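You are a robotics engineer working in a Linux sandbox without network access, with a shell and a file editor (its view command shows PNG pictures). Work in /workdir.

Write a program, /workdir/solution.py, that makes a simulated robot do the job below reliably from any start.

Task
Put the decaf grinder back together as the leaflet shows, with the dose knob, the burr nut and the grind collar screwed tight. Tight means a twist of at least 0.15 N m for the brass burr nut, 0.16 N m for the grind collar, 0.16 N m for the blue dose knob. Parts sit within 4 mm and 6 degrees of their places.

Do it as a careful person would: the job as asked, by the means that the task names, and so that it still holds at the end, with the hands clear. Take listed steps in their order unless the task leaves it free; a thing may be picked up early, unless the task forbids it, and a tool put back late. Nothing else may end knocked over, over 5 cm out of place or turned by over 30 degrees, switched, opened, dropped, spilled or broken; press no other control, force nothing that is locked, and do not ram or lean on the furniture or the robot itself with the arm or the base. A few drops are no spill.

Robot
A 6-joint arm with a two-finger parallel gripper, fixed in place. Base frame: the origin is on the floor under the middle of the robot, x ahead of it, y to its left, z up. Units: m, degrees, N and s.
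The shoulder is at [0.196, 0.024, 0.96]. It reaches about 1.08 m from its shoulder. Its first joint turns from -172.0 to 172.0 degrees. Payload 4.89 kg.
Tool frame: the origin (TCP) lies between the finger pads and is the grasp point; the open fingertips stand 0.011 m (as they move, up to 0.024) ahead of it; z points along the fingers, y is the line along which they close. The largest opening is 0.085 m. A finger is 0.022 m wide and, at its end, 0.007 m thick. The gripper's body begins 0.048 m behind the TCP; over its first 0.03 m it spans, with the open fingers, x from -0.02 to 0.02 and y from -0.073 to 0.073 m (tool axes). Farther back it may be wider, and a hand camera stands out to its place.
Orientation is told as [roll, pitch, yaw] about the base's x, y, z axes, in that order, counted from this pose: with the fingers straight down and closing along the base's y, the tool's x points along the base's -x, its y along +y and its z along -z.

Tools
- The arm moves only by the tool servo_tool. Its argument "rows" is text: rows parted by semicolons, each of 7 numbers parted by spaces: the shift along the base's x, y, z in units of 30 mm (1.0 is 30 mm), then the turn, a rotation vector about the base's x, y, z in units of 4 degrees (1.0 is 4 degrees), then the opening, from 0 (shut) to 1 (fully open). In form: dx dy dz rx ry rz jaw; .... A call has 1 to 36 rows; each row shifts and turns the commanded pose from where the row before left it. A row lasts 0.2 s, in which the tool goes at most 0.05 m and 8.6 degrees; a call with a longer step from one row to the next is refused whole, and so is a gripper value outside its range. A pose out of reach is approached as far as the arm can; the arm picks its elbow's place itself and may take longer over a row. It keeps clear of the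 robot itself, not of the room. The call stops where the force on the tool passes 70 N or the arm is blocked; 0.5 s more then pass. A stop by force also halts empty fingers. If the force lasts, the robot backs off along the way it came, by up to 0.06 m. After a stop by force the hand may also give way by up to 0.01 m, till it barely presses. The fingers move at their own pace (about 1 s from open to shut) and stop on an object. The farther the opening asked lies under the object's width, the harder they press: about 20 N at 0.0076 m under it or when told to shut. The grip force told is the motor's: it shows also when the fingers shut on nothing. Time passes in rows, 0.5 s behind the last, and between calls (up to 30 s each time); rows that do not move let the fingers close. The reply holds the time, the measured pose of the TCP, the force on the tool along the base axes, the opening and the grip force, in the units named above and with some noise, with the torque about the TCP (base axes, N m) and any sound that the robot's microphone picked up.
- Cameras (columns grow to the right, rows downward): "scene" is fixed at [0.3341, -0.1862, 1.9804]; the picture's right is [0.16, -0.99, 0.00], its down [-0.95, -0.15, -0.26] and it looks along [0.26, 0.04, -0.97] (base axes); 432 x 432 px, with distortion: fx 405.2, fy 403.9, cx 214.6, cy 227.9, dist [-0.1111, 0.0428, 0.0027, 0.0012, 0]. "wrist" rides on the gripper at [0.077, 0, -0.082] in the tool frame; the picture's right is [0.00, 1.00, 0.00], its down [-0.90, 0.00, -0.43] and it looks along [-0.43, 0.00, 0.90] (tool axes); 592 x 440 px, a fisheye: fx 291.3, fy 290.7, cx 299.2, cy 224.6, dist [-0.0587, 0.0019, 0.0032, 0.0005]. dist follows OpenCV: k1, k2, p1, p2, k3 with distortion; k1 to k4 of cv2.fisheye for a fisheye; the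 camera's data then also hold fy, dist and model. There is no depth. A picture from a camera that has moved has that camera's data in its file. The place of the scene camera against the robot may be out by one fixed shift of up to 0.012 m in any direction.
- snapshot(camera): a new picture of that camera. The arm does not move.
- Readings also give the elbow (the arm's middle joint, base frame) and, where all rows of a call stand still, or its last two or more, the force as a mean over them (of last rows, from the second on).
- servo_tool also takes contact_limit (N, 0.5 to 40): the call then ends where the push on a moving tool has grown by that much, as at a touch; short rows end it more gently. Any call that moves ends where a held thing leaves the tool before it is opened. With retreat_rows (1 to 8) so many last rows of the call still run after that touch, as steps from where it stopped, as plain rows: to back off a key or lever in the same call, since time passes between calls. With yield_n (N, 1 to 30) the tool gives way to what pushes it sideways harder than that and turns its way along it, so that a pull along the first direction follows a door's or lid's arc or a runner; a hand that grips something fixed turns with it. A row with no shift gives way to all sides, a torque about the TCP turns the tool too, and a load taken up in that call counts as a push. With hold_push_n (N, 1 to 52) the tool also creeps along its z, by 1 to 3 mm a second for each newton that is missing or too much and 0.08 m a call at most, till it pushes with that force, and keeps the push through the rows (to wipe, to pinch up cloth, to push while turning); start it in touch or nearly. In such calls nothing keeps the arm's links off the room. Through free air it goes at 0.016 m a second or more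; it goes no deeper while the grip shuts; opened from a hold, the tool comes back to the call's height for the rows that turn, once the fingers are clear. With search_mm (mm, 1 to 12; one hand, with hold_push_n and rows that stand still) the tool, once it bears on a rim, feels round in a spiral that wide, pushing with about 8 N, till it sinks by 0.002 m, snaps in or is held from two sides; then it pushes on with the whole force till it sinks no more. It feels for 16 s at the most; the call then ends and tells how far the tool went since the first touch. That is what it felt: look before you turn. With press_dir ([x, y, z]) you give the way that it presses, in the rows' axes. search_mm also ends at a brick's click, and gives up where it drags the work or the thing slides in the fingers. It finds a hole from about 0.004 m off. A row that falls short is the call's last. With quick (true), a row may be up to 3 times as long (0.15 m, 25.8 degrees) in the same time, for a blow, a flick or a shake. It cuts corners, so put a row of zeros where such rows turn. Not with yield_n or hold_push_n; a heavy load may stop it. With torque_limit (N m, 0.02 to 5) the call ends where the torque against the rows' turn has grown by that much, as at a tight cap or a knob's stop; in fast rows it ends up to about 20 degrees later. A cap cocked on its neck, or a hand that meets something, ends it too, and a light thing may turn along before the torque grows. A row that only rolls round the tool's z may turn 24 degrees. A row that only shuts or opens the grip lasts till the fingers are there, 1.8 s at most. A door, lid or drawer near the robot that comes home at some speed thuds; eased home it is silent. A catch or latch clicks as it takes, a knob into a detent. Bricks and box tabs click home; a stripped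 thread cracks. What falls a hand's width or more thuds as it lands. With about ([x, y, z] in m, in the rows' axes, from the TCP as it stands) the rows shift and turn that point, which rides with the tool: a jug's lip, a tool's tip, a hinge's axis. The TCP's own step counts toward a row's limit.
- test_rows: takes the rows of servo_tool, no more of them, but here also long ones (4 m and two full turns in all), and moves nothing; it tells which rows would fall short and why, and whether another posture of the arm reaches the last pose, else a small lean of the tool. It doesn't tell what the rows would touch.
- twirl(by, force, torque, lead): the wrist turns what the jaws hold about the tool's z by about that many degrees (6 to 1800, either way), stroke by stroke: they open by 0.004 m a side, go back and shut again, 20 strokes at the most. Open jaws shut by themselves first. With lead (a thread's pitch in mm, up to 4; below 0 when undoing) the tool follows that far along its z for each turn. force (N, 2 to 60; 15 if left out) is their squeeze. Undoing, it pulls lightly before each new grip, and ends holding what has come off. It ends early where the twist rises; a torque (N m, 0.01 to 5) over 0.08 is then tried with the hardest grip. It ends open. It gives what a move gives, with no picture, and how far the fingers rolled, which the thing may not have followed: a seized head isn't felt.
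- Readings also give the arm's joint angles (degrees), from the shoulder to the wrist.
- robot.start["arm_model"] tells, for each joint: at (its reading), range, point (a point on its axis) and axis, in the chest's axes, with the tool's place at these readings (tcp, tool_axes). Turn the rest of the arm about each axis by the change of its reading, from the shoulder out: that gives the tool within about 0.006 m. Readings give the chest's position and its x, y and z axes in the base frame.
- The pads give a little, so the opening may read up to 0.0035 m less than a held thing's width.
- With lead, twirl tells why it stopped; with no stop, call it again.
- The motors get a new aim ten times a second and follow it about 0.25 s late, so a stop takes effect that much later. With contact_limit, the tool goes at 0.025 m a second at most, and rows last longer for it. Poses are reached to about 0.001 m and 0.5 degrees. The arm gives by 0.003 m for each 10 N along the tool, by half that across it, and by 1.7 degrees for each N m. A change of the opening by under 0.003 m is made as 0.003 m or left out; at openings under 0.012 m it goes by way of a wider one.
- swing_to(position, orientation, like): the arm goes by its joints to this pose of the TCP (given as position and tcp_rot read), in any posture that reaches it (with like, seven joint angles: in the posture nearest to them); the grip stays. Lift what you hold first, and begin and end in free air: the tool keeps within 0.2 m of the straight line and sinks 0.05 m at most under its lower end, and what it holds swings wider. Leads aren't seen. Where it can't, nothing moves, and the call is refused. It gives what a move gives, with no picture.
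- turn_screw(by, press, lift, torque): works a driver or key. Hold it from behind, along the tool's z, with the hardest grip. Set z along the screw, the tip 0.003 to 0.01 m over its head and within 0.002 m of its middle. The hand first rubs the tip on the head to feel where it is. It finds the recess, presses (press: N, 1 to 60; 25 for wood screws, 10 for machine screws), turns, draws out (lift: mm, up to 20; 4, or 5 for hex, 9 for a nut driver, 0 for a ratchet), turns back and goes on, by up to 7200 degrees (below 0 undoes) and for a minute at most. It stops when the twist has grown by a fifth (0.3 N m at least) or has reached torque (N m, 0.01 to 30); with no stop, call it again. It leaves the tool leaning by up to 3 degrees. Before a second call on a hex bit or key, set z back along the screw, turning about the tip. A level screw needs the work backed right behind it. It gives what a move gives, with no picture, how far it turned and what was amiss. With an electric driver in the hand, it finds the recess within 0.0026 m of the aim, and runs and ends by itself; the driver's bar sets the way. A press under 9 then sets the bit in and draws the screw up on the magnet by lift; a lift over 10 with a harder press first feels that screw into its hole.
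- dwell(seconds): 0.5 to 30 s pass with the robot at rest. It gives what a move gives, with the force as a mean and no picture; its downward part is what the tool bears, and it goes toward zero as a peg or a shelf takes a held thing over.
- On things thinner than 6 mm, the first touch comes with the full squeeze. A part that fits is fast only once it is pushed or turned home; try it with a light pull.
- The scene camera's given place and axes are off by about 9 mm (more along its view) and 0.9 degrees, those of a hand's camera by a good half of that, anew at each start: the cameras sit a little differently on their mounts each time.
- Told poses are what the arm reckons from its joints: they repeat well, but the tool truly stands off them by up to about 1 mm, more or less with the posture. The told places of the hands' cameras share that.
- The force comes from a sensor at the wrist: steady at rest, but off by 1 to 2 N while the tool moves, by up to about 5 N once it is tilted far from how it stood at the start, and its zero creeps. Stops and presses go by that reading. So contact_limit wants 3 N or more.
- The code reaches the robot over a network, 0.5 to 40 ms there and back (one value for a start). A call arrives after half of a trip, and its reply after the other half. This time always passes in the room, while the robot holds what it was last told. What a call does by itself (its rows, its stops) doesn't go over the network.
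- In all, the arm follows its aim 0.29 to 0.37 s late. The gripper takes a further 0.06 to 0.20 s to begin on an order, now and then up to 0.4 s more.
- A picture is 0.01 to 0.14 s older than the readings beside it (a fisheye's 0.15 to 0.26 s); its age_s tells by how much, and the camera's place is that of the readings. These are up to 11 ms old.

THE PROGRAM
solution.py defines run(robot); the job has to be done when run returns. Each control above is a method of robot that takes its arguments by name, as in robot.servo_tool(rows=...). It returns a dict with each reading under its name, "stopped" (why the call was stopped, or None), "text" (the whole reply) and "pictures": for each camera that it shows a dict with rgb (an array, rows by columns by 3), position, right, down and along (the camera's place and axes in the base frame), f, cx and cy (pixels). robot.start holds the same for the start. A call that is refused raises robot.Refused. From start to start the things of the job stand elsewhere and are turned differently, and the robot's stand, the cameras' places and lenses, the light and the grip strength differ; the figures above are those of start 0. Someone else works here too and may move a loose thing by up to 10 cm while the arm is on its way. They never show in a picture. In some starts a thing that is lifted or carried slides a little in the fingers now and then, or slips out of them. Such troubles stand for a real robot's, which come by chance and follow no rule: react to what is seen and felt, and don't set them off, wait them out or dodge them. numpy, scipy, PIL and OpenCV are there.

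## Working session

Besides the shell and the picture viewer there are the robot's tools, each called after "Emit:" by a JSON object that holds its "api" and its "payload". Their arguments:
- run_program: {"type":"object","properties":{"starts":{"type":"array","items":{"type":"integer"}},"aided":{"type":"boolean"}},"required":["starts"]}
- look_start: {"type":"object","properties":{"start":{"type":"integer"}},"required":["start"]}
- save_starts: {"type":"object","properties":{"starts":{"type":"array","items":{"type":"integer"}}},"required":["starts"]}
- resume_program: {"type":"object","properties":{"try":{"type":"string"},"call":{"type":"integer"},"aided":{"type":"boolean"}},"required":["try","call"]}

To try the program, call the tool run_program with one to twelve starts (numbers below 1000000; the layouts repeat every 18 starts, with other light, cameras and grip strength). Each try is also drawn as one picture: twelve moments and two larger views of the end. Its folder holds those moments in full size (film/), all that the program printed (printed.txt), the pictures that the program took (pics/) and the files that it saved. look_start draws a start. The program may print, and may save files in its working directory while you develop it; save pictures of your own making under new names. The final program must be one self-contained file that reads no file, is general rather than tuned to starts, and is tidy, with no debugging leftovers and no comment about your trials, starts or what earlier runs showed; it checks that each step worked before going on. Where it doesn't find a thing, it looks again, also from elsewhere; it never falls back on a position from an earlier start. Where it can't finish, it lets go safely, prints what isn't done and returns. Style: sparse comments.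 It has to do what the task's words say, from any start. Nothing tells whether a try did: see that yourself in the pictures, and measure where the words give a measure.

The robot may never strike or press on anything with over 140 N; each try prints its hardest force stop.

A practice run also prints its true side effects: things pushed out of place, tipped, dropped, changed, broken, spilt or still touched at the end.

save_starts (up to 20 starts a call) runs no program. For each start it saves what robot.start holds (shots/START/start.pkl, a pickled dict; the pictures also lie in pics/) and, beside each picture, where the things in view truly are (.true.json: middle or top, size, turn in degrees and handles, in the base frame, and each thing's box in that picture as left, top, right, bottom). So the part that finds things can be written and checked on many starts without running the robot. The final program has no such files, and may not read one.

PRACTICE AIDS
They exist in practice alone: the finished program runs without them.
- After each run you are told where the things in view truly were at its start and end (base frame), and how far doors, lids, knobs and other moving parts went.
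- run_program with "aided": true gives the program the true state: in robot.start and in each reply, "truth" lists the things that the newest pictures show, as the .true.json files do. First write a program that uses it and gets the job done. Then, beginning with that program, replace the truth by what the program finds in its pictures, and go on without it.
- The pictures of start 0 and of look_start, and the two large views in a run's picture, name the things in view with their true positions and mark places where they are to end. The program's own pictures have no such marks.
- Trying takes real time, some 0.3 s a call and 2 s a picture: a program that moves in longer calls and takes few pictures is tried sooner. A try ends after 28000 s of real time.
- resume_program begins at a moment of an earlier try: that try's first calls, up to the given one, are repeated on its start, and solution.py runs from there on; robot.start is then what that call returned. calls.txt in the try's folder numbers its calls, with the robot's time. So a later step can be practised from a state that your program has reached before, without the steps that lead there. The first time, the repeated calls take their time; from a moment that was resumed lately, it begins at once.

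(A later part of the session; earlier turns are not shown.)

```bash
cd /workdir && cat src/10_base.py src/20_shapes.py src/25_parts.py
```

```text
"""Assembles the decaf grinder as its leaflet shows, guided by the hand camera and by touch."""
import functools
import itertools
import math

import cv2
import numpy as np
from scipy.spatial.transform import Rotation

MM = 0.001
UP = np.array([0.0, 0.0, 1.0])
FINGERS_DOWN = np.diag([-1.0, 1.0, -1.0])
LENS = np.array([0.077, 0.0, -0.082])
FULL_GAP = 0.085


class Trouble(Exception):
    """A step went wrong in a way that a new attempt may mend."""


class GiveUp(Exception):
    """The job cannot be carried on."""


def vec(x, y, z=0.0):
    return np.array([x, y, z], float)


def norm(v):
    return float(np.linalg.norm(v))


def unit(v):
    return np.asarray(v, float) / max(norm(v), 1e-12)


def wrap(angle, period=360.0):
    return (angle + period / 2) % period - period / 2


def heading(v):
    return math.degrees(math.atan2(v[1], v[0]))


def toward(yaw):
    return vec(math.cos(math.radians(yaw)), math.sin(math.radians(yaw)))


def spin(axis, degrees):
    return cv2.Rodrigues(np.asarray(axis, float) * math.radians(degrees))[0]


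def angle_between(a, b):
    return math.degrees(math.acos(np.clip(unit(a) @ unit(b), -1, 1)))


def tool_axes(yaw, lean=0.0):
    """Fingers down, the camera looking toward yaw; lean tips the fingers that way too."""
    return spin(UP, yaw) @ spin((0, 1, 0), -lean) @ FINGERS_DOWN


def thinned(items, count):
    return items[np.linspace(0, len(items) - 1, min(count, len(items))).astype(int)]


def tip_reach(gap):
    """How far the fingertips stand ahead of the TCP."""
    return float(np.interp(gap / MM, (0, 12, 25, 42, 59, 72, 85), (24.2, 24.4, 24.1, 22.3, 19.2, 15.7, 11.1))) * MM


class Pose:
    def __init__(self, p=(0, 0, 0), R=np.eye(3)):
        self.p, self.R = np.array(p, float), R

    def __call__(self, points):
        return np.asarray(points, float) @ self.R.T + self.p

    def __mul__(self, other):
        return Pose(self(other.p), self.R @ other.R)

    def inv(self):
        return Pose(-self.p @ self.R, self.R.T)

    def moved(self, shift):
        return Pose(self.p + shift, self.R)

    def turned(self, R, about):
        return Pose(R @ (self.p - about) + about, R @ self.R)

    @property
    def yaw(self):
        return heading(self.R[:, 0])

    @property
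    def axis(self):
        return self.R[:, 2]

    @property
    def tilt(self):
        return angle_between(self.axis, UP)
class Round:
    """A cylinder or cone about a vertical axis, with an optional bore; given in mm."""

    def __init__(self, z0, z1, r, top=None, bore=0.0, wall=None, at=(0, 0), tone=None):
        self.z0, self.z1, self.tone = z0 * MM, z1 * MM, tone
        self.at = vec(*at) * MM
        self.outer = np.array([r, r if top is None else top]) * MM
        self.inner = np.full(2, bore * MM) if wall is None else self.outer - wall * MM

    def distance(self, P):
        r, z = np.hypot(P[..., 0] - self.at[0], P[..., 1] - self.at[1]), P[..., 2]
        t = np.clip((z - self.z0) / (self.z1 - self.z0), 0, 1)
        side = r - self.outer[0] - t * (self.outer[1] - self.outer[0])
        if self.inner.any():
            side = np.maximum(side, self.inner[0] + t * (self.inner[1] - self.inner[0]) - r)
        return signed_length(side, np.maximum(self.z0 - z, z - self.z1))

    def ring(self, r, z, step):
        a = np.linspace(0, 2 * np.pi, int(np.clip(2 * np.pi * r / step, 12, 72)), endpoint=False)
        out = np.c_[np.cos(a), np.sin(a), 0 * a]
        return self.at + z * UP + r * out, np.cross(UP, out)

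    def edges(self, eye, step):
        found = [self.ring(r, z, step) for radii in (self.outer, self.inner)
                 for r, z in zip(radii, (self.z0, self.z1)) if r > 0]
        d = eye - self.at
        r_eye = self.outer[0] + (d[2] - self.z0) / (self.z1 - self.z0) * (self.outer[1] - self.outer[0])
        cosine = r_eye / max(math.hypot(d[0], d[1]), 1e-9)
        if abs(cosine) < 1:
            for side in (-1, 1):
                out = toward(heading(d) + side * math.degrees(math.acos(cosine)))
                found.append(segment(self.at + out * self.outer[0] + self.z0 * UP,
                                     self.at + out * self.outer[1] + self.z1 * UP, step))
        return found

    def skin(self, step):
        n = max(1, int((self.z1 - self.z0) / step))
        rings = [(self.outer[0] + t * (self.outer[1] - self.outer[0]), self.z0 + t * (self.z1 - self.z0))
                 for t in (np.arange(n) + 0.5) / n]
        for k, z in enumerate((self.z0, self.z1)):
            n = max(1, int((self.outer[k] - self.inner[k]) / step))
            rings += [(self.inner[k] + t * (self.outer[k] - self.inner[k]), z) for t in (np.arange(n) + 0.5) / n]
        return np.vstack([self.ring(r, z, step)[0] for r, z in rings])


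class Block:
    """A box, turned by yaw about the vertical axis; given in mm."""

    def __init__(self, xs, ys, zs, yaw=0.0, tone=None):
        self.span = np.sort(np.array([xs, ys, zs], float), axis=1) * MM
        self.R, self.tone = spin(UP, yaw), tone

    def distance(self, P):
        Q = abs(P @ self.R - self.span.mean(1)) - np.ptp(self.span, axis=1) / 2
        return signed_length(signed_length(Q[..., 0], Q[..., 1]), Q[..., 2])

    def edges(self, eye, step):
        found = []
        for k in range(3):
            for i, j in ((0, 0), (0, 1), (1, 0), (1, 1)):
                ends = np.zeros((2, 3))
                ends[:, k] = self.span[k]
                ends[:, k - 1], ends[:, k - 2] = self.span[k - 1, i], self.span[k - 2, j]
                found.append(segment(*ends @ self.R.T, step))
        return found

    def skin(self, step):
        counts = np.maximum(1, np.ptp(self.span, axis=1) // step).astype(int)
        inner = [lo + (np.arange(n) + 0.5) / n * (hi - lo) for (lo, hi), n in zip(self.span, counts)]
        faces = [np.stack(np.meshgrid(*inner[:k], self.span[k], *inner[k + 1:]), -1).reshape(-1, 3) for k in range(3)]
        return np.vstack(faces) @ self.R.T


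def signed_length(a, b):
    return np.where((a > 0) & (b > 0), np.sqrt(a * a + b * b), np.maximum(a, b))


def segment(a, b, step):
    n = max(1, int(norm(b - a) / step))
    return a + ((np.arange(n) + 0.5) / n)[:, None] * (b - a), np.tile(unit(b - a), (n, 1))


class Shape:
    """A union of rounds and blocks."""

    def __init__(self, *solids, step=2.5, clear=False):
        self.solids, self.step, self.clear = solids, step * MM, clear
        skins = [s.skin(self.step) for s in solids]
        self.skin = np.vstack(skins)
        self.tones = np.concatenate([[s.tone or ''] * len(k) for s, k in zip(solids, skins)])
        self.corners = np.vstack([p for s in solids for p, _ in s.edges(UP, self.step)])
        self.middle = (self.corners.min(0) + self.corners.max(0)) / 2
        self.radius = np.linalg.norm(self.corners - self.middle, axis=1).max()
        self.height = self.corners[:, 2].max()
        self.seen = {}

    def distance(self, P):
        return functools.reduce(np.minimum, (s.distance(P) for s in self.solids))

    def hides(self, P, eye, margin=-0.1 * MM):
        if self.clear:
            return np.zeros(len(P), bool)
        rays = eye - P
        rays /= np.linalg.norm(rays, axis=1, keepdims=True)
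        steps = np.geomspace(0.8 * MM, 2 * self.radius, 36)
        return (self.distance(np.float32(P[:, None] + steps[:, None] * rays[:, None])) < margin).any(1)

    def outline(self, eye):
        """Points and directions of the edges that show from eye."""
        P, T = map(np.vstack, zip(*[e for s in self.solids for e in s.edges(eye, self.step)]))
        shown = ~self.hides(P, eye)
        return P[shown], T[shown]

    def from_above(self, up):
        """Some of the level edges, and some points of each tone, that show from the direction up."""
        key = tuple(np.round(up, 3))
        if key not in self.seen:
            P, T = self.outline(3 * up)
            level = thinned(np.flatnonzero(abs(T @ up) < 0.7), 80)
            shown = ~self.hides(self.skin, 3 * up)
            self.seen[key] = P[level], T[level], {tone: thinned(self.skin[shown & (self.tones == tone)], 24)
                                                  for tone in sorted(set(self.tones) - {''})}
        return self.seen[key]


@functools.cache
def finger_shape(gap_mm):
    """The gripper's fingers and links in the tool frame."""
    half, tip = gap_mm / 2, tip_reach(gap_mm * MM) / MM
    solids = [Block((-20, 20), (-40, 40), (-100, -62))]
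    for s in (-1, 1):
        solids += [Block((-11, 11), (s * half, s * (half + 7)), (tip - 38, tip - 0.7)),
                   Block((-7.5, 7.5), (s * (half + 7), s * (half + 12)), (tip - 43, tip - 9)),
                   Block((-13, 13), (s * half, s * (half + 31)), (tip - 60, tip - 43)),
                   Block((-19, 19), (s * min(half, 12 + 0.3 * half), s * min(half + 44, 73)), (-85, tip - 60))]
    return Shape(*solids, step=5)


@functools.cache
def hand_balls(gap_mm):
    """Centres and radii of balls that cover the hand with its camera, in the tool frame."""
    fingers = finger_shape(gap_mm)
    points = np.vstack([fingers.corners, fingers.skin[fingers.skin[:, 2] > -20 * MM]])
    balls = np.array([(85, 0, -93, 25), (60, 0, -105, 25), (-50, 0, -95, 27), (0, 0, -100, 42), (0, 0, -130, 45)]) * MM
    return np.vstack([points, balls[:, :3]]), np.r_[np.zeros(len(points)), balls[:, 3]]


def pad_edges(gap):
    """The edges of the finger pads that the camera sees against the background, in the tool frame."""
    half, tip = gap / MM / 2, tip_reach(gap) / MM
    ends = [((-11, half + 0.3, tip - 34), (-11, half + 0.3, tip - 5)), ((-7, half, tip), (7, half, tip)),
            ((10, half + 1, tip - 1.8), (10, half + 6, tip - 1.8)), ((11, half + 6.8, tip - 34), (11, half + 6.8, tip - 3))]
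    lines = [segment(vec(*a) * (MM, s * MM, MM), vec(*b) * (MM, s * MM, MM), 1.5 * MM) for a, b in ends for s in (-1, 1)]
    return tuple(map(np.vstack, zip(*lines)))


# The grinder's frame lies on the table under the tower; x points from the doser to the tower.
DOSER = vec(-120, 0) * MM
BOSS = vec(0, -69) * MM
POSTS = [toward(a) * 44 * MM for a in (0, 120, 240)]
GRINDER = Shape(
    Block((-170, 143.5), (-74, 74), (6, 15)),
    Block((55, 128), (-40, 40), (15, 45)),
    Block((-80, -50), (-22, 22), (72, 92)),
    Block((-69.5, -52), (-13.5, 13.5), (128, 150.5)),
    Block((-168, -66), (-50, -46), (15, 19)),
    Block((-168, -66), (46, 50), (15, 19)),
    *[Block((-150, -45), (s * 27, s * 33), (52, 58)) for s in (-1, 1)],
    Round(15, 168, 56),
    Round(168, 171, 53.4),
    Round(171, 187.5, 53.4, bore=35.1),
    Round(171, 207, 3.5),
    Round(146, 172, 9, bore=3.6, at=(0, -69)),
    Round(84.5, 95, 47, at=(-120, 0)),
    Round(95, 108.3, 42.2, bore=40.2, at=(-120, 0)),
    Round(95, 147, 3.7, at=(-120, 0)),
    *[Round(187.5, 210.5, 2, at=p[:2] / MM) for p in POSTS], step=4)
LEAFLET_ROOM = Shape(*[Block((135 + 0.33 * z, 350), (60, 640), (z, z + 46)) for z in range(0, 275, 46)], step=60)
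def lid_shape(r, tone):
    return Shape(Round(0, 5.3, r - 6), Round(5.3, 8, r, tone=tone), Round(8, 10.5, r, top=10.2, tone=tone),
                 Round(10.5, 28.3, 10.2, tone='dark'), step=2)


SHAPES = {
    'pan': Shape(Block((-47.5, 47.5), (-44.5, 44.5), (0, 13.5), tone='dark'),
                 Block((-66, -47.5), (-10.5, 10.5), (0, 25), tone='dark')),
    'star': Shape(Round(0, 26, 10.9, bore=4), *[Block((9, 38), (-1.3, 1.3), (0, 12), a) for a in range(0, 360, 60)],
                  step=1.5),
    'sweeper': Shape(Round(0, 15.4, 10.9, bore=4.1, tone='green'),
                     *[Block((9, 36.2), (-4.3, 4.3), (0, 2.6), a, tone='green') for a in (0, 180)], step=1.5),
    'knob': Shape(Round(0, 12.5, 11.9, bore=4, tone='blue'), step=1),
    'ring': Shape(Round(0, 62, 46.8, bore=44.2), clear=True),
    'doser lid': lid_shape(49, None),
    'burr': Shape(Round(0, 11.6, 31.8), Round(11.6, 25.5, 10.9, bore=4, tone='brass'), step=1.5),
    'nut': Shape(Round(0, 12.5, 9.8, bore=4, tone='brass'), step=1),
    'spring': Shape(Round(0, 16, 5.2, tone='coil'), step=1),
    'carrier': Shape(Round(0, 25, 31.3, bore=14.8), Round(25, 53.7, 20.3, bore=14.8),
                     *[Round(20, 25, 7.7, bore=3.4, at=p[:2] / MM) for p in POSTS],
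                     *[Block((30, 39), (-5.4, 5.4), (20, 25), heading(p)) for p in POSTS], step=1.5),
    'collar': Shape(Round(0, 38, 58.7, bore=21.2, tone='dark'), Round(38, 57.8, 26.9, bore=21.2, tone='dark')),
    'pin': Shape(Round(0, 22.5, 2.9), Round(22.5, 44.5, 6.6, tone='red'), step=1),
    'hopper': Shape(Round(0, 12.5, 12.8, bore=10, tone='amber'), Round(12.5, 33.5, 22.4, bore=10, tone='amber'),
                    Round(33.5, 70.3, 22.4, top=54.7, wall=2.8, tone='amber'),
                    Round(70.3, 99.8, 54.7, wall=2.8, tone='amber')),
    'guard': Shape(Round(0, 18.8, 19.3, tone='dark'), Round(18.8, 29, 19.3, top=5.6, tone='dark'),
                   Round(29, 59.8, 5.6, tone='dark'), step=1.5),
    'hopper lid': lid_shape(56.7, 'dark'),
    'board': Shape(Block((-85, 85), (-30, 30), (0, 8), tone='wood'), Round(8, 22, 10, at=(60, 0), tone='wood'),
                   *[Round(8, 16, 1.7, at=(x, 0)) for x in (-60, -20, 20)], step=3),
    'stand': Shape(Round(0, 5, 45, tone='wood'), Round(5, 13, 19, bore=14, tone='wood'), step=3),
}
```

```bash
cd /workdir && cat src/30_view.py src/40_grinder.py src/45_find.py src/50_hand.py
```

```text
def told_camera(picture):
    u, _, vt = np.linalg.svd(np.array([picture[k] for k in ('right', 'down', 'along')], float).T)
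    return Pose(picture['position'], u @ vt)


class View:
    """A picture of the hand's fisheye camera.

    Its masks mark the pixels within the lens's rim (frame), those clear of the hand as well (free),
    and those that no known thing covers either (open).
    """

    def __init__(self, picture, tool, gap, mount):
        self.rgb, self.tool, self.gap = picture['rgb'], tool, gap
        self.told = told_camera(picture)
        self.camera = self.told * mount
        self.focal = np.array([picture['f'], picture.get('fy', picture['f'])])
        self.centre = np.array([picture['cx'], picture['cy']])
        self.dist = picture['dist']
        self.soft = cv2.GaussianBlur(np.sqrt(self.rgb.astype(np.float32) / 255), (0, 0), 0.8)
        self.white = np.percentile(self.soft, 85, axis=(0, 1)).astype(np.float32)
        self.cache = {}
        rows, cols = self.rgb.shape[:2]
        v, u = np.mgrid[:rows, :cols]
        self.frame = np.uint8((np.hypot(u - self.centre[0], v - self.centre[1]) < cols / 2 - 12) & (v > 2) & (v < rows - 3))
        hand = self.paint(finger_shape(round(gap / MM)), tool)
        self.free = self.open = self.frame * (1 - cv2.dilate(hand, np.ones((5, 5), np.uint8)))

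    def lens(self, Q):
        x, y, z = Q[..., 0], Q[..., 1], Q[..., 2]
        r = np.hypot(x, y) + 1e-12
        t = np.minimum(np.arctan2(r, z), 1.7)
        k, s = self.dist, t * t
        g = t * (1 + s * (k[0] + s * (k[1] + s * (k[2] + s * k[3])))) / r
        return np.stack([x * g, y * g], -1) * self.focal + self.centre

    def project(self, P):
        return self.lens((P - self.camera.p) @ self.camera.R)

    def rays(self, uv):
        q = (np.asarray(uv, float) - self.centre) / self.focal
        d = np.linalg.norm(q, axis=-1, keepdims=True) + 1e-12
        k, t = self.dist, d
        for _ in range(8):
            s = t * t
            t = d / (1 + s * (k[0] + s * (k[1] + s * (k[2] + s * k[3]))))
        return np.concatenate([q * np.sin(t) / d, np.cos(t)], -1) @ self.camera.R.T

    def at_height(self, uv, z):
        d = self.rays(uv)
        return self.camera.p + d * ((z - self.camera.p[2]) / np.minimum(d[..., 2:], -1e-3))

    def paint(self, shape, pose, mask=None):
        """The pixels that a shape covers."""
        mask = np.zeros(self.rgb.shape[:2], np.uint8) if mask is None else mask
        for solid in shape.solids:
            uv = self.project(pose(np.vstack([p for p, _ in solid.edges(UP, 3 * MM)])))
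            cv2.fillConvexPoly(mask, cv2.convexHull(np.round(uv * 8).astype(np.int32)), 1, shift=3)
        return mask

    def find_white(self, table):
        """Takes the colour of the table top, given as points on it, for white."""
        uv = self.project(table[np.argsort(np.linalg.norm(table - self.camera.p, axis=1))[:len(table) // 3]])
        shown = sample(self.free, uv, cv2.INTER_NEAREST) > 0
        if shown.sum() > 20:
            self.white = np.percentile(sample(self.soft, uv[shown]), 75, axis=0).astype(np.float32)

    def tone(self, name):
        """How much each pixel looks like the named material, from 0 to 1."""
        if name not in self.cache:
            c = np.maximum(self.soft / self.white, 0.02)
            bright, red, blue = c.max(2), np.log(c[..., 0] / c[..., 1]), np.log(c[..., 2] / c[..., 1])
            self.cache[name] = {
                'dark': lambda: ramp(bright, 0.8, 0.6),
                'red': lambda: ramp(red + blue, 0.05, 0.17) * ramp(red, 0.08, 0.18),
                'blue': lambda: ramp(blue - red, 0.1, 0.25) * ramp(blue, 0.03, 0.12),
                'green': lambda: ramp(red, -0.03, -0.1) * ramp(blue, -0.02, -0.09),
                'brass': lambda: ramp(blue, -0.08, -0.2) * ramp(red, -0.08, -0.02) * ramp(bright, 0.4, 0.55),
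                'amber': lambda: ramp(red - blue, 0.08, 0.2) * ramp(bright, 0.4, 0.55),
                'wood': lambda: ramp(red - blue, 0.04, 0.1) * ramp(bright, 0.55, 0.7),
                'coil': lambda: ramp(busyness(c), 0.004, 0.024),
            }[name]()
        return self.cache[name]

    @property
    def grain(self):
        if 'grain' not in self.cache:
            self.cache['grain'] = np.dstack(edge_directions(self.soft))
        return self.cache['grain']

    def trace(self, uv, across, reach):
        """How far along `across` the strongest edge lies from each point, and its strength."""
        s = np.arange(-reach - 0.75, reach + 0.76, 0.25)
        line = uv[:, None] + s[:, None] * across[:, None]
        along = across[:, None, ::-1] * (1, -1)
        profile = sum(sample(self.soft, line + k * along, cv2.INTER_CUBIC) for k in (-1, 0, 1)) / 3
        slope = np.linalg.norm(profile[:, 4:] - profile[:, :-4], axis=2)
        peak = slope[:, 1:-1] * ((slope[:, 1:-1] >= slope[:, 2:]) & (slope[:, 1:-1] >= slope[:, :-2]))
        s = s[3:-3]
        best = (peak * (1 - 0.5 * (s / (reach + 0.5)) ** 2)).argmax(1)
        return s[best], peak[np.arange(len(uv)), best]


def ramp(value, zero, one):
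    return np.clip((value - zero) / (one - zero), 0, 1)


def gradient_products(image):
    gx, gy = (cv2.Sobel(image, cv2.CV_32F, k, 1 - k, scale=1 / 8) for k in (1, 0))
    return [cv2.transform(a * b, np.full((1, 3), 1 / 3)) for a, b in ((gx, gx), (gy, gy), (gx, gy))]


def edge_directions(image, faint=0.008):
    """Cosine and sine of twice the gradient's angle, fading where the image is flat."""
    xx, yy, xy = gradient_products(image)
    energy = xx + yy + faint ** 2
    return (xx - yy) / energy, 2 * xy / energy


def busyness(image):
    """Large where the image changes in all directions at once, as on a coil; small along plain edges."""
    xx, yy, xy = (cv2.GaussianBlur(k, (0, 0), 1.5) for k in gradient_products(image))
    return np.sqrt(np.maximum(xx + yy - np.hypot(xx - yy, 2 * xy), 0) / 2)


def doubled(n):
    return np.stack([n[:, 0] ** 2 - n[:, 1] ** 2, 2 * n[:, 0] * n[:, 1]], 1)


def sample(image, uv, how=cv2.INTER_LINEAR):
    shape = uv.shape[:-1]
    flat = uv.reshape(-1, 2).astype(np.float32)
    padded = np.zeros((len(flat) // 1024 + 1, 1024, 2), np.float32)
    padded.reshape(-1, 2)[:len(flat)] = flat
    out = cv2.remap(image, padded, None, how)
    return out.reshape((-1,) + image.shape[2:])[:len(flat)].reshape(shape + image.shape[2:])


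def across_edges(project, P, T):
    uv = project(P)
    t = project(P + T * 1e-4) - uv
    t /= np.linalg.norm(t, axis=-1, keepdims=True) + 1e-12
    return uv, t[..., ::-1] * (1, -1)


def fit_edges(targets, x, spread, reaches):
    """Moves model edges onto picture edges.

    Each target is (view, place, outline): place(x) is the model's pose in the camera's frame, and
    outline(eye) gives its edges. spread is how far each unknown may be expected from its first value.
    Returns the unknowns and the share of edge points that were matched.
    """
    x0, spread = np.array(x, float), np.array(spread, float)
    x, share = x0.copy(), 0.0
    for reach in reaches:
        matches, total = [], 0
        for view, place, outline, masked in targets:
            pose = place(x)
            P, T = outline(pose.inv().p)
            uv, across = across_edges(lambda Q: view.lens(pose(Q)), P, T)
            if masked is not None:
                shown = sample(masked, uv, cv2.INTER_NEAREST) > 0
                P, uv, across = P[shown], uv[shown], across[shown]
            if len(P):
                shift, strength = view.trace(uv, across, reach)
                good = strength > 0.012
                total += len(P)
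                matches.append((view, place, P[good], (uv + shift[:, None] * across)[good], across[good],
                                np.minimum(strength[good] / 0.04, 1)))
        if sum(len(m[2]) for m in matches) < 8:
            return x, 0.0

        def misses(y):
            return np.concatenate([((v.lens(place(y)(P)) - hit) * across).sum(1)
                                   for v, place, P, hit, across, _ in matches])

        trust = np.concatenate([m[5] for m in matches])
        r = misses(x)
        J = np.stack([(misses(x + d * 0.01) - r) / 0.01 for d in np.diag(spread)], 1)
        step = np.zeros(len(x))
        for width in np.geomspace(reach / 2, max(reach / 5, 0.4), 5):
            w = trust / (1 + ((r + J @ step) / width) ** 2)
            step = -np.linalg.solve(J.T @ (J * w[:, None]) + np.eye(len(x)), J.T @ (w * r) + (x - x0) / spread)
        x = x + step * spread
        share = float((abs(r + J @ step) < 0.8).sum() / total)
    return x, share
def find_grinder(view, table):
    """The rough pose of the teal base plate, from its outline on the table; None if it is not seen."""
    cell = 5 * MM
    x, y = np.meshgrid(np.arange(0.1, 1.3, cell), np.arange(-1.0, 1.0, cell))
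    uv = view.project(np.stack([x, y, 0 * x + table + 15 * MM], -1))
    rgb = sample(view.soft, uv) ** 2
    seen = sample(view.free, uv, cv2.INTER_NEAREST) > 0
    white = np.percentile(rgb[seen], 85, axis=0)
    r, g, b = np.moveaxis(rgb / white, -1, 0)
    teal = (seen & (g > 1.15 * r + 0.01) & (b > 1.3 * r + 0.01) & (b > g) & (r < 0.5)).astype(np.float32)
    teal = np.maximum(teal, np.float32(0.6) * (seen & (r < 0.3) & (g > 0.95 * r)))
    light = (seen & (np.minimum(r, g) > 0.45)).astype(np.float32)
    u, v = np.meshgrid(*[np.arange(-44, 45) * cell] * 2)
    best = (0.0, None, None)
    for yaw in range(-90, 90, 3):
        c, s, _ = toward(yaw)
        out = np.maximum(abs(u * c + v * s) - 155 * MM, abs(v * c - u * s) - 72 * MM)
        rim, around = (out < 0) & (out > -25 * MM), (out > 3 * MM) & (out < 25 * MM)
        score = (cv2.filter2D(teal - 0.5 * light, -1, rim / rim.sum())
                 + cv2.filter2D(0.5 * light - teal, -1, around / around.sum()))
        k = np.unravel_index(score.argmax(), score.shape)
        if score[k] > best[0]:
            best = (score[k], vec(x[k], y[k], table), yaw)
    if best[0] < 0.55:
        return None

    def edge_share(pose):
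        target = (view, lambda q: view.camera.inv() * pose.moved(vec(*q)), GRINDER.outline, view.free)
        return fit_edges([target], (0, 0), (5 * MM, 5 * MM), (4, 2, 1.5))[1]

    return max((Pose(best[1] + toward(yaw) * 15 * MM, spin(UP, yaw)) for yaw in (best[2], best[2] + 180)),
               key=edge_share)


def calibrate(views, grinder):
    """The grinder's pose and the camera's error on its mount, from views of the grinder and the finger pads."""
    def mount(x):
        return Pose(x[4:7], cv2.Rodrigues(x[7:])[0])

    def pose(x):
        return Pose(grinder.p + x[:3], spin(UP, x[3]) @ grinder.R)

    targets = []
    for v in views:
        targets += [(v, lambda q, v=v: (v.told * mount(q)).inv() * pose(q), GRINDER.outline, v.free),
                    (v, lambda q, v=v: (v.told * mount(q)).inv() * v.tool, lambda eye, v=v: pad_edges(v.gap), None)]
    spread = [8 * MM, 8 * MM, 5 * MM, 3] + [6 * MM] * 3 + [0.01] * 3
    x, share = fit_edges(targets, np.zeros(10), spread, (16, 14, 12, 10, 8, 6, 4, 3, 2, 1.5, 1.5))
    return pose(x), mount(x), share
class Sweep:
    """What several views show on level planes over a patch of the table."""
    CELL, LEVEL = 2 * MM, 4 * MM

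    def __init__(self, views, frame, xs, ys):
        self.views, self.frame, self.cache = views, frame, {}
        self.x, self.y = (lo + np.arange(math.ceil((hi - lo) / self.CELL / 8) * 8) * self.CELL for lo, hi in (xs, ys))

    def layer(self, level, tone):
        """One plane's map of a tone, or its two maps of edge directions."""
        if (level, tone) not in self.cache:
            size = (len(self.x), len(self.y))
            x, y = np.meshgrid(self.x.reshape(-1, 4).mean(1), self.y.reshape(-1, 4).mean(1))
            P = self.frame(np.stack([x, y, 0 * x + level * self.LEVEL], -1))
            total = np.zeros((2 if tone else 3,) + size[::-1], np.float32)
            for v in self.views:
                d = v.camera.p - P
                w = ramp(d[..., 2] / np.linalg.norm(d, axis=2), 0.6, 0.95) * (0.3 / np.linalg.norm(d, axis=2)) ** 2
                if w.any():
                    uv = cv2.resize(np.float32(v.project(P)), size)
                    w = cv2.resize(np.float32(w), size) * cv2.remap(v.open, uv, None, cv2.INTER_NEAREST)
                    flat = cv2.remap(v.tone(tone) if tone else v.soft, uv, None, cv2.INTER_LINEAR)
                    for sums, values in zip(total, (1, flat) if tone else (1, *edge_directions(flat))):
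                        sums += w * values
            self.cache[level, tone] = [np.pad(k / (total[0] + 0.2), 70) for k in total[1:]]
        return self.cache[level, tone]

    def gather(self, P, tone, weights):
        total = np.zeros((len(self.y), len(self.x)), np.float32)
        for (i, j, k), w in zip(np.round(P / (self.CELL, self.CELL, self.LEVEL)).astype(int), weights):
            for plane, weight in zip(self.layer(k, tone), w):
                cv2.scaleAdd(plane[70 + j:70 + j + len(self.y), 70 + i:70 + i + len(self.x)], weight, total, total)
        return np.maximum(total / len(P), 0)

    def score(self, shape, pose):
        """How well the shape, posed so, fits at each cell."""
        P, T, skins = shape.from_above(pose.R[2])
        scores = [self.gather(pose(Q), tone, np.ones((len(Q), 1))) for tone, Q in skins.items()]
        if 'coil' not in skins:
            scores.append(self.gather(pose(P), None, -doubled(T @ pose.R.T)))
        return np.prod(scores, axis=0) ** (1 / len(scores))

    def candidates(self, shape, poses, count):
        best, which = np.full((len(self.y), len(self.x)), -1.0), 0
        for k, pose in enumerate(poses):
            score = self.score(shape, pose)
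            best, which = np.maximum(best, score), np.where(score > best, k, which)
        rows, cols = np.nonzero(best >= cv2.dilate(best, np.ones((9, 9), np.uint8)))
        order = np.argsort(-best[rows, cols])[:count]
        return [(best[j, i], self.frame * poses[which[j, i]].moved(vec(self.x[i], self.y[j])))
                for j, i in zip(rows[order], cols[order])]


def best_views(views, p, count=4):
    def worth(v):
        d = v.camera.p - p
        return sample(v.free, v.project(p), cv2.INTER_NEAREST) * ramp(unit(d)[2], 0.45, 0.9) / norm(d)

    return [v for v in sorted(views, key=worth, reverse=True)[:count] if worth(v) > 0]


def likeness(shape, pose, views):
    """How well the edges and the colours of a shape show at a pose, up to 1."""
    edges, rims, tones = [], [], []
    for v in views:
        eye = pose.inv()(v.camera.p)
        P, T = shape.outline(eye)
        uv, across = across_edges(lambda Q: v.project(pose(Q)), P, T)
        shown = sample(v.open, uv, cv2.INTER_NEAREST) > 0
        cover = v.paint(shape, pose)
        rim = sample(cover, uv + 2 * across, cv2.INTER_NEAREST) != sample(cover, uv - 2 * across, cv2.INTER_NEAREST)
        strength = (sample(v.grain, uv) * doubled(across)).sum(1)
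        edges.append(strength[shown])
        rims.append(strength[shown & rim])
        for tone in sorted(set(shape.tones) - {''}):
            Q = thinned(shape.skin[shape.tones == tone], 150)
            uv = v.project(pose(Q[~shape.hides(Q, eye)]))
            tones.append(sample(v.tone(tone), uv)[sample(v.open, uv, cv2.INTER_NEAREST) > 0])

    def mean(lists):
        return float(sum(k.sum() for k in lists) / (sum(map(len, lists)) + 8))

    return (mean(edges) + mean(rims)) / 2 * (min(mean(tones) / 0.45, 1) if tones else 1)


def refine(shape, pose, views, rise=0.3 * MM, reaches=(4, 3, 2, 1.5)):
    def place(x):
        return pose.turned(spin(UP, x[3]), pose(shape.middle)).moved(x[:3])

    targets = [(v, lambda x, v=v: v.camera.inv() * place(x), shape.outline, v.open) for v in views]
    return place(fit_edges(targets, np.zeros(4), (3 * MM, 3 * MM, rise, 4), reaches)[0])


def resting(shape, tilt):
    R = spin((0, 1, 0), tilt)
    return Pose(-(R @ shape.middle) * (1, 1, 0) - (shape.corners @ R.T)[:, 2].min() * UP, R) if tilt else Pose()


def match_outline(shape, tone, poses, views, reach=6 * MM):
    """The best of the poses, shifted on the table so that the shape covers the tone; and how well it does."""
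    steps = np.arange(-reach, reach, reach / 20)
    shifts = np.stack(np.meshgrid(steps, steps, [0]), -1).reshape(-1, 3)
    best = (-1.0, None)
    for pose in poses:
        scores = []
        for v in views:
            middle = pose(shape.middle)
            half = int(1.6 * shape.radius * v.focal[0] / norm(middle - v.camera.p)) + 2
            centre, uv = v.project(middle), v.project(middle + shifts)
            fine = np.zeros((8 * half + 4,) * 2, np.uint8)
            for solid in shape.solids:
                if solid.tone == tone:
                    Q = v.project(pose(np.vstack([p for p, _ in solid.edges(UP, shape.step)])))
                    cv2.fillConvexPoly(fine, cv2.convexHull(np.int32(np.round((Q - centre + half) * 4 + 1.5))), 255)
            cover = cv2.GaussianBlur(np.float32(cv2.resize(fine, None, fx=0.25, fy=0.25, interpolation=cv2.INTER_AREA)),
                                     (0, 0), 1.8)
            slack = int(abs(uv - centre).max()) + 2
            patch = cv2.getRectSubPix(v.tone(tone) * v.open, (2 * (half + slack) + 1,) * 2, tuple(centre))
            scores.append(sample(cv2.matchTemplate(patch, cover, cv2.TM_CCOEFF_NORMED), uv - centre + slack,
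                                 cv2.INTER_CUBIC))
        score = np.mean(scores, axis=0)
        if score.max() > best[0]:
            best = (float(score.max()), pose.moved(shifts[score.argmax()]))
    return best
def split_turn(R):
    """A tool orientation as the rotation vector that tips it and the yaw before that."""
    axis = np.cross(-UP, R[:, 2])
    tip = unit(axis) * math.radians(angle_between(-UP, R[:, 2]))
    return tip, heading((cv2.Rodrigues(-tip)[0] @ R @ FINGERS_DOWN)[:, 0])


class Hand:
    """Moves the tool through poses and takes its pictures."""

    def __init__(self, robot):
        self.robot, self.reading = robot, robot.start
        self.jaw, self.mount = 1.0, Pose()
        model = robot.start['arm_model']
        self.column = np.array(model['point'][0]) * (1, 1, 0)
        self.wrist_offset = float((np.array(model['tcp']) - self.column) @ np.array(model['axis'][1]))

    @property
    def pose(self):
        R = Rotation.from_euler('xyz', self.reading['tcp_rot'], degrees=True).as_matrix()
        return Pose(self.reading['position'], R @ FINGERS_DOWN)

    @property
    def gap(self):
        return self.reading['finger_gap']

    def look(self):
        return View(self.robot.snapshot(camera='wrist')['pictures']['wrist'], self.pose, self.gap, self.mount)

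    def easy_yaw(self, p):
        """The yaw at which the last joint stands in the middle of its range."""
        d = (p - self.column) * (1, 1, 0)
        return heading(d) - math.degrees(math.asin(np.clip(-self.wrist_offset / norm(d), -1, 1)))

    def twist(self, pose):
        return wrap(split_turn(pose.R)[1] - self.easy_yaw(pose.p))

    def rows(self, poses, step=0.048, turn=8.0, start=None):
        """Rows that lead straight from pose to pose, never rolling the wrist past its end."""
        rows, a = [], start or self.pose
        for b in poses:
            tips = [split_turn(k.R)[0] for k in (a, b)]
            yaws = [self.easy_yaw(k.p) + self.twist(k) for k in (a, b)]
            swing = math.degrees(norm(tips[1] - tips[0])) + abs(yaws[1] - yaws[0])
            n = max(1, math.ceil(norm(b.p - a.p) / step), math.ceil(swing / turn))
            if rows:
                rows.append(np.zeros(6))
            last = a.R
            for t in np.arange(1, n + 1) / n:
                R = cv2.Rodrigues(tips[0] + t * (tips[1] - tips[0]))[0] @ tool_axes(yaws[0] + t * (yaws[1] - yaws[0]))
                rows.append(np.r_[(b.p - a.p) / n / 0.03, Rotation.from_matrix(R @ last.T).as_rotvec(degrees=True) / 4])
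                last = R
            a = b
        return rows

    def text(self, rows):
        return '; '.join(' '.join(f'{v:.5f}' for v in (*row, self.jaw)) for row in rows)

    def send(self, rows, **options):
        """Runs the rows; returns why they stopped, if they did."""
        for i in range(0, len(rows), 36):
            self.reading = self.robot.servo_tool(rows=self.text(rows[i:i + 36]), **options)
            if self.reading['stopped']:
                break
        return self.reading['stopped']

    def move(self, *poses, step=0.048, turn=8.0, rest=2, **options):
        return self.send(self.rows(poses, step, turn) + [np.zeros(6)] * rest, **options)

    def shift(self, by, step=0.02, **options):
        n = max(1, math.ceil(norm(by) / step))
        return self.send([np.r_[np.asarray(by) / n / 0.03, 0, 0, 0]] * n, **options)

    def can_reach(self, *poses):
        rows = self.rows(poses, step=0.15, turn=30.0)
        try:
            return 'would fall short' not in self.robot.test_rows(rows=self.text([r for r in rows if r.any()] or rows))
        except self.robot.Refused:
            return False

    def set_gap(self, gap):
        self.jaw = float(np.clip(gap / FULL_GAP, 0, 1))
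        self.send([np.zeros(6)])
```

```bash
cd /workdir && cat tmp/data.py tmp/p0.py tmp/t1.py tmp/mont.py; echo ------; cat tmp/d4.py; echo -----; cat dev/collect.py; ls dev tmp runs shots
```

```text
exec(open('tmp/t1.py').read())
import os, re, json
def _cam(p):
    u,_,vt=np.linalg.svd(np.array([p[k] for k in ('right','down','along')],float).T); return Pose(p['position'],u@vt)
_s=pickle.load(open('shots/0/start.pkl','rb'))
CAM_IN_TOOL=Pose(_s['position'],FINGERS_DOWN).inv()*_cam(_s['pictures']['wrist'])
def load(run,mount=None):
    L=pickle.load(open(f'runs/{run}/log.pkl','rb')); V=[]
    for r in L:
        v=View(r['pictures']['wrist'],_cam(r['pictures']['wrist'])*CAM_IN_TOOL.inv(),r['state']['finger_gap'] if 'state' in r else 0.0851,mount or Pose())
        v.tag=r.get('tag'); v.truth={t['name']:t for t in (r.get('truth') or [])} if isinstance(r.get('truth'),list) else r.get('truth'); v.rec=r; V.append(v)
    return V
def remount(V,m):
    for v in V: v.__init__(v.rec['pictures']['wrist'],v.tool,v.gap,m)
def mvec(m): return np.round(m.p*1000,2),np.round(np.degrees(cv2.Rodrigues(m.R)[0].ravel()),3)
def fit_dims(build,dims,free,groups,reaches=(3,2,1.5,1.5),verbose=True,extra=None):
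    """groups: list of (view, place(x)->pose in camera frame, use_mask); extra: (x0, spread)"""
    d=dict(dims); x,spread=(np.array(extra[0],float),np.array(extra[1],float)) if extra else (np.zeros(0),np.zeros(0)); x0=x.copy()
    for reach in reaches:
        S=build(d); rows=[];res=[];W=[]; nf=len(free); tot=0
        Ss=[]
        for k in free: Ss.append([build({**d,k:d[k]+e}) for e in (0.003,-0.003)])
        def pts(S,eye): return map(np.vstack,zip(*[e for s in S.solids for e in s.edges(eye,S.step)]))
        for v,place,msk in groups:
            pose=place(x); eye=pose.inv().p; P,T=pts(S,eye); ok=~S.hides(P,eye)
            uv,ac=across_edges(lambda Q:v.lens(pose(Q)),P,T)
            ok&=(uv>4).all(1)&(uv<(588,436)).all(1)
            if msk: ok&=sample(v.free,uv,cv2.INTER_NEAREST)>0
            if not ok.any(): continue
            sh,st=v.trace(uv[ok],ac[ok],reach); good=st>0.015; idx=np.flatnonzero(ok)[good]; tot+=ok.sum()
            J=np.zeros((len(idx),nf+len(x)))
            for j in range(nf):
                for S2,e in zip(Ss[j],(0.003,-0.003)):
                    P2,_=pts(S2,eye)
                    if len(P2)==len(P): J[:,j]=((v.lens(pose(P2[idx]))-uv[idx])*ac[idx]).sum(1)/e; break
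            for j in range(len(x)):
                y=x.copy(); y[j]+=spread[j]*0.01
                J[:,nf+j]=((v.lens(place(y)(P[idx]))-uv[idx])*ac[idx]).sum(1)/0.01
            rows.append(J); res.append(-sh[good]); W.append(np.minimum(st[good]/0.04,1))
        J=np.vstack(rows); r=np.concatenate(res); W=np.concatenate(W); step=np.zeros(J.shape[1])
        prior=np.r_[np.ones(nf)*0.5,np.ones(len(x))]; off=np.r_[[d[k]-dims[k] for k in free],(x-x0)/spread]
        for width in np.geomspace(reach/2,0.4,6):
            w=W/(1+((r+J@step)/width)**2); H=J.T@(J*w[:,None])+np.diag(prior)
            step=-np.linalg.solve(H,J.T@(w*r)+prior*off)
        for j,k in enumerate(free): d[k]+=step[j]
        x=x+step[nf:]*spread
    sd=np.sqrt(np.diag(np.linalg.inv(H)))
    if verbose: print('share %.2f med %.2f'%((abs(r+J@step)<0.8).sum()/tot,np.median(abs(r+J@step))),' '.join(f'{k}={d[k]:.2f}({sd[j]:.2f})' for j,k in enumerate(free)))
    return d,x
NAMES={'grounds pan':'pan','dosing star':'star','green sweeper':'sweeper','clear doser ring':'ring','silver doser lid':'doser lid','lower burr':'burr','small spring':'spring','upper burr carrier':'carrier','red stop pin':'pin','bean hopper':'hopper','finger guard':'guard','black hopper lid':'hopper lid','blue dose knob':'knob','brass burr nut':'nut','grind collar':'collar','peg board':'board','hopper stand':'stand'}
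def true_poses(V):
    out=[]
    for v in V:
        for t in v.rec.get('truth') or []:
            n=NAMES.get(t['name'])
            if n is None: continue
            p=Pose((*t['centre'][:2],t['foot_top_z'][0]),spin(UP,t['yaw']+(90 if n in('pan','carrier') else 0)))*Pose(({'pan':9,'carrier':-10}.get(n,0)*MM,0,0))
            if not any(k==n and norm(q.p-p.p)<0.003 for k,q,_ in out): out.append((n,p,t))
    return out
exec(open('tmp/data.py').read())
d,out=pickle.load(open('tmp/gcal.pkl','rb'))
V=load('004_start0',out['004_start0'][1])
T0={t['name']:t for t in json.load(open('shots/0/pics/000_scene.true.json'))['things']}
def crop(v,c,R,size=330,items=(),gamma=0.6):
    u=v.project(np.array(c)); r=R*291/norm(np.array(c)-v.camera.p); s=size/2/r
    M=np.array([[-s,0,size/2+s*u[0]],[0,-s,size/2+s*u[1]]])
    im=cv2.warpAffine((255*(v.rgb[...,::-1]/255.)**gamma).astype(np.uint8),M,(size,size),flags=cv2.INTER_CUBIC)
    for sh,pose in items:
        P,T=sh.outline(pose.inv()(v.camera.p))
        for q in v.project(pose(P))@M[:,:2].T+M[:,2]: cv2.circle(im,(int(round(q[0])),int(round(q[1]))),1 if size>400 else 0,(0,0,255),-1)
    return im
if __name__=='__main__' and len(sys.argv)>1:
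    ims=[]
    for v in V[15:]:
        t=T0.get(v.tag) or dict(centre={'lying':(0.572,0.085,0.746),'spring':(0.51,0.295,0.748)}[v.tag],size=(0.04,))
        ims.append(crop(v,t['centre'],max(t['size'])*0.7+0.004,310))
    mont(ims,6,'tmp/a.png')
import sys,pickle,time; sys.path.insert(0,'.'); sys.path.insert(0,'tmp')
from sol import *
from mont import mont
def mkview(r,st,mount=None):
    return View(r['pictures']['wrist'],Pose(st['position'],Rotation.from_euler('xyz',st['tcp_rot'],degrees=True).as_matrix()@FINGERS_DOWN),st['finger_gap'],mount)
def draw(v,items,scale=2,free=True):
    im=(255*(v.rgb[...,::-1]/255.)**0.7).astype(np.uint8); im=cv2.resize(im,None,fx=scale,fy=scale,interpolation=cv2.INTER_CUBIC)
    for sh,pose in items:
        P,T=sh.outline(pose.inv()(v.camera.p)); 
        for u in (v.project(pose(P))+0.5)*scale-0.5: cv2.circle(im,(int(round(u[0])),int(round(u[1]))),0 if scale<3 else 1,(0,0,255),-1)
    if free:
        cs,_=cv2.findContours(cv2.resize(v.free,None,fx=scale,fy=scale,interpolation=0),cv2.RETR_LIST,cv2.CHAIN_APPROX_NONE); cv2.drawContours(im,cs,-1,(0,255,0),1)
    return im[::-1,::-1].copy()
import sys, cv2, numpy as np
def mont(files, cols, out, scale=1.0, labels=None):
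    ims=[cv2.imread(f) if isinstance(f,str) else f for f in files]
    ims=[cv2.resize(i,None,fx=scale,fy=scale,interpolation=cv2.INTER_CUBIC if scale>1 else cv2.INTER_AREA) for i in ims]
    h=max(i.shape[0] for i in ims); w=max(i.shape[1] for i in ims)
    rows=(len(ims)+cols-1)//cols
    M=np.zeros((rows*h,cols*w,3),np.uint8)
    for k,i in enumerate(ims):
        r,c=divmod(k,cols); M[r*h:r*h+i.shape[0],c*w:c*w+i.shape[1]]=i
        if labels: cv2.putText(M,str(labels[k]),(c*w+4,r*h+16),0,0.55,(0,255,255),2)
    cv2.imwrite(out,M)
if __name__=='__main__':
    mont(sys.argv[4:],int(sys.argv[2]),sys.argv[1],float(sys.argv[3]),[f.split('/')[-1][:12] for f in sys.argv[4:]])
------
exec(open('tmp/p0.py').read())
out=pickle.load(open('tmp/cals.pkl','rb')); S=SHAPES['hopper']
run='007_start6'; g,m=out[run]
V=load(run,m); TP=true_poses(V); V=[v for v in V if v.tag!='over']
y,x=np.meshgrid(np.arange(0.58,-0.58,-0.02),np.arange(0.14,-0.27,-0.02)); tab=g(np.stack([x,y,0*x],-1)).reshape(-1,3)
for v in V: v.find_white(tab); v.cache['open']=v.free*(1-v.paint(GRINDER,g))
t=[t for n,p,t in TP if n=='hopper'][0]; print(t)
c=vec(*t['centre'][:2],0.74); U=best_views(V,np.array(t['centre']),4); t0=time.time()
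s,p=match_outline(S,'amber',[Pose(c,spin(UP,a))*resting(S,60.8) for a in range(0,360,15)],U,25*MM); print(s,p.p,p.yaw,time.time()-t0,likeness(S,p,U))
q=refine(S,p,U,reaches=(8,6,4,3,2,1.5)); print(q.p,q.yaw,likeness(S,q,U))
mont([crop(v,t['centre'],0.09,450,[(S,k)]) for k in (p,q) for v in U],4,'tmp/a.png')
-----
import pickle, time
LOG = []
def _look(self, tag=''):
    r = self.robot.snapshot(camera='wrist')
    LOG.append(dict(pictures=r['pictures'], truth=r.get('truth'), tag=tag, state={k: v for k, v in self.reading.items() if k not in ('truth', 'pictures')}))
    return View(r['pictures']['wrist'], self.pose, self.gap, self.mount)
Hand.look = _look
def run(robot):
    try: job(robot)
    finally: pickle.dump(LOG, open('log.pkl', 'wb'))
def job(robot):
    h = Hand(robot); t0 = time.time()
    for y in (-0.12, -0.4, 0.15):
        h.move(Pose((0.62, y, 1.2), tool_axes(0)))
        v = h.look('over'); g = find_grinder(v, 0.74)
        if g: break
    V = []
    for p, yaw, lean in (((-60, 0, 300), 90, 0), ((-60, 0, 300), 0, 0), ((-60, 0, 300), -90, 0), ((-130, 0, 260), 0, 20)):
        h.move(g * Pose(vec(*p) * MM, tool_axes(yaw, lean)), rest=3); V.append(h.look('cal'))
    for x, y in ((-170, 130), (-170, 380), (50, 380), (50, 130), (50, -130), (50, -380), (-170, -380), (-170, -130)):
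        s = h.move(g * Pose(vec(x, y, 280) * MM, tool_axes(0)), rest=3); h.look('survey')
        if s: print(s)
dev:
collect.py

runs:
002_start1
003_start0
004_start0
005_start0
006_start0
007_start1
007_start15
007_start6
008_start0
008_start2
008_start3
008_start4
008_start5
008_start7
008_start8
008_start9

shots:
0
1
10
11
12
13
14
15
16
17
2
3
4
5
6
7
8
9

tmp:
a.png
b.png
ba.py
c.png
c1.py
cal0.npy
cals.pkl
d1.py
d2.py
d3.py
d4.py
data.py
f1.py
f2.py
f3.py
g1.py
g2.py
g3.py
gcal.pkl
meas.py
mont.py
p0.py
p1.py
s0.py
s1.py
s2.py
show.py
t1.py
v7.py
```

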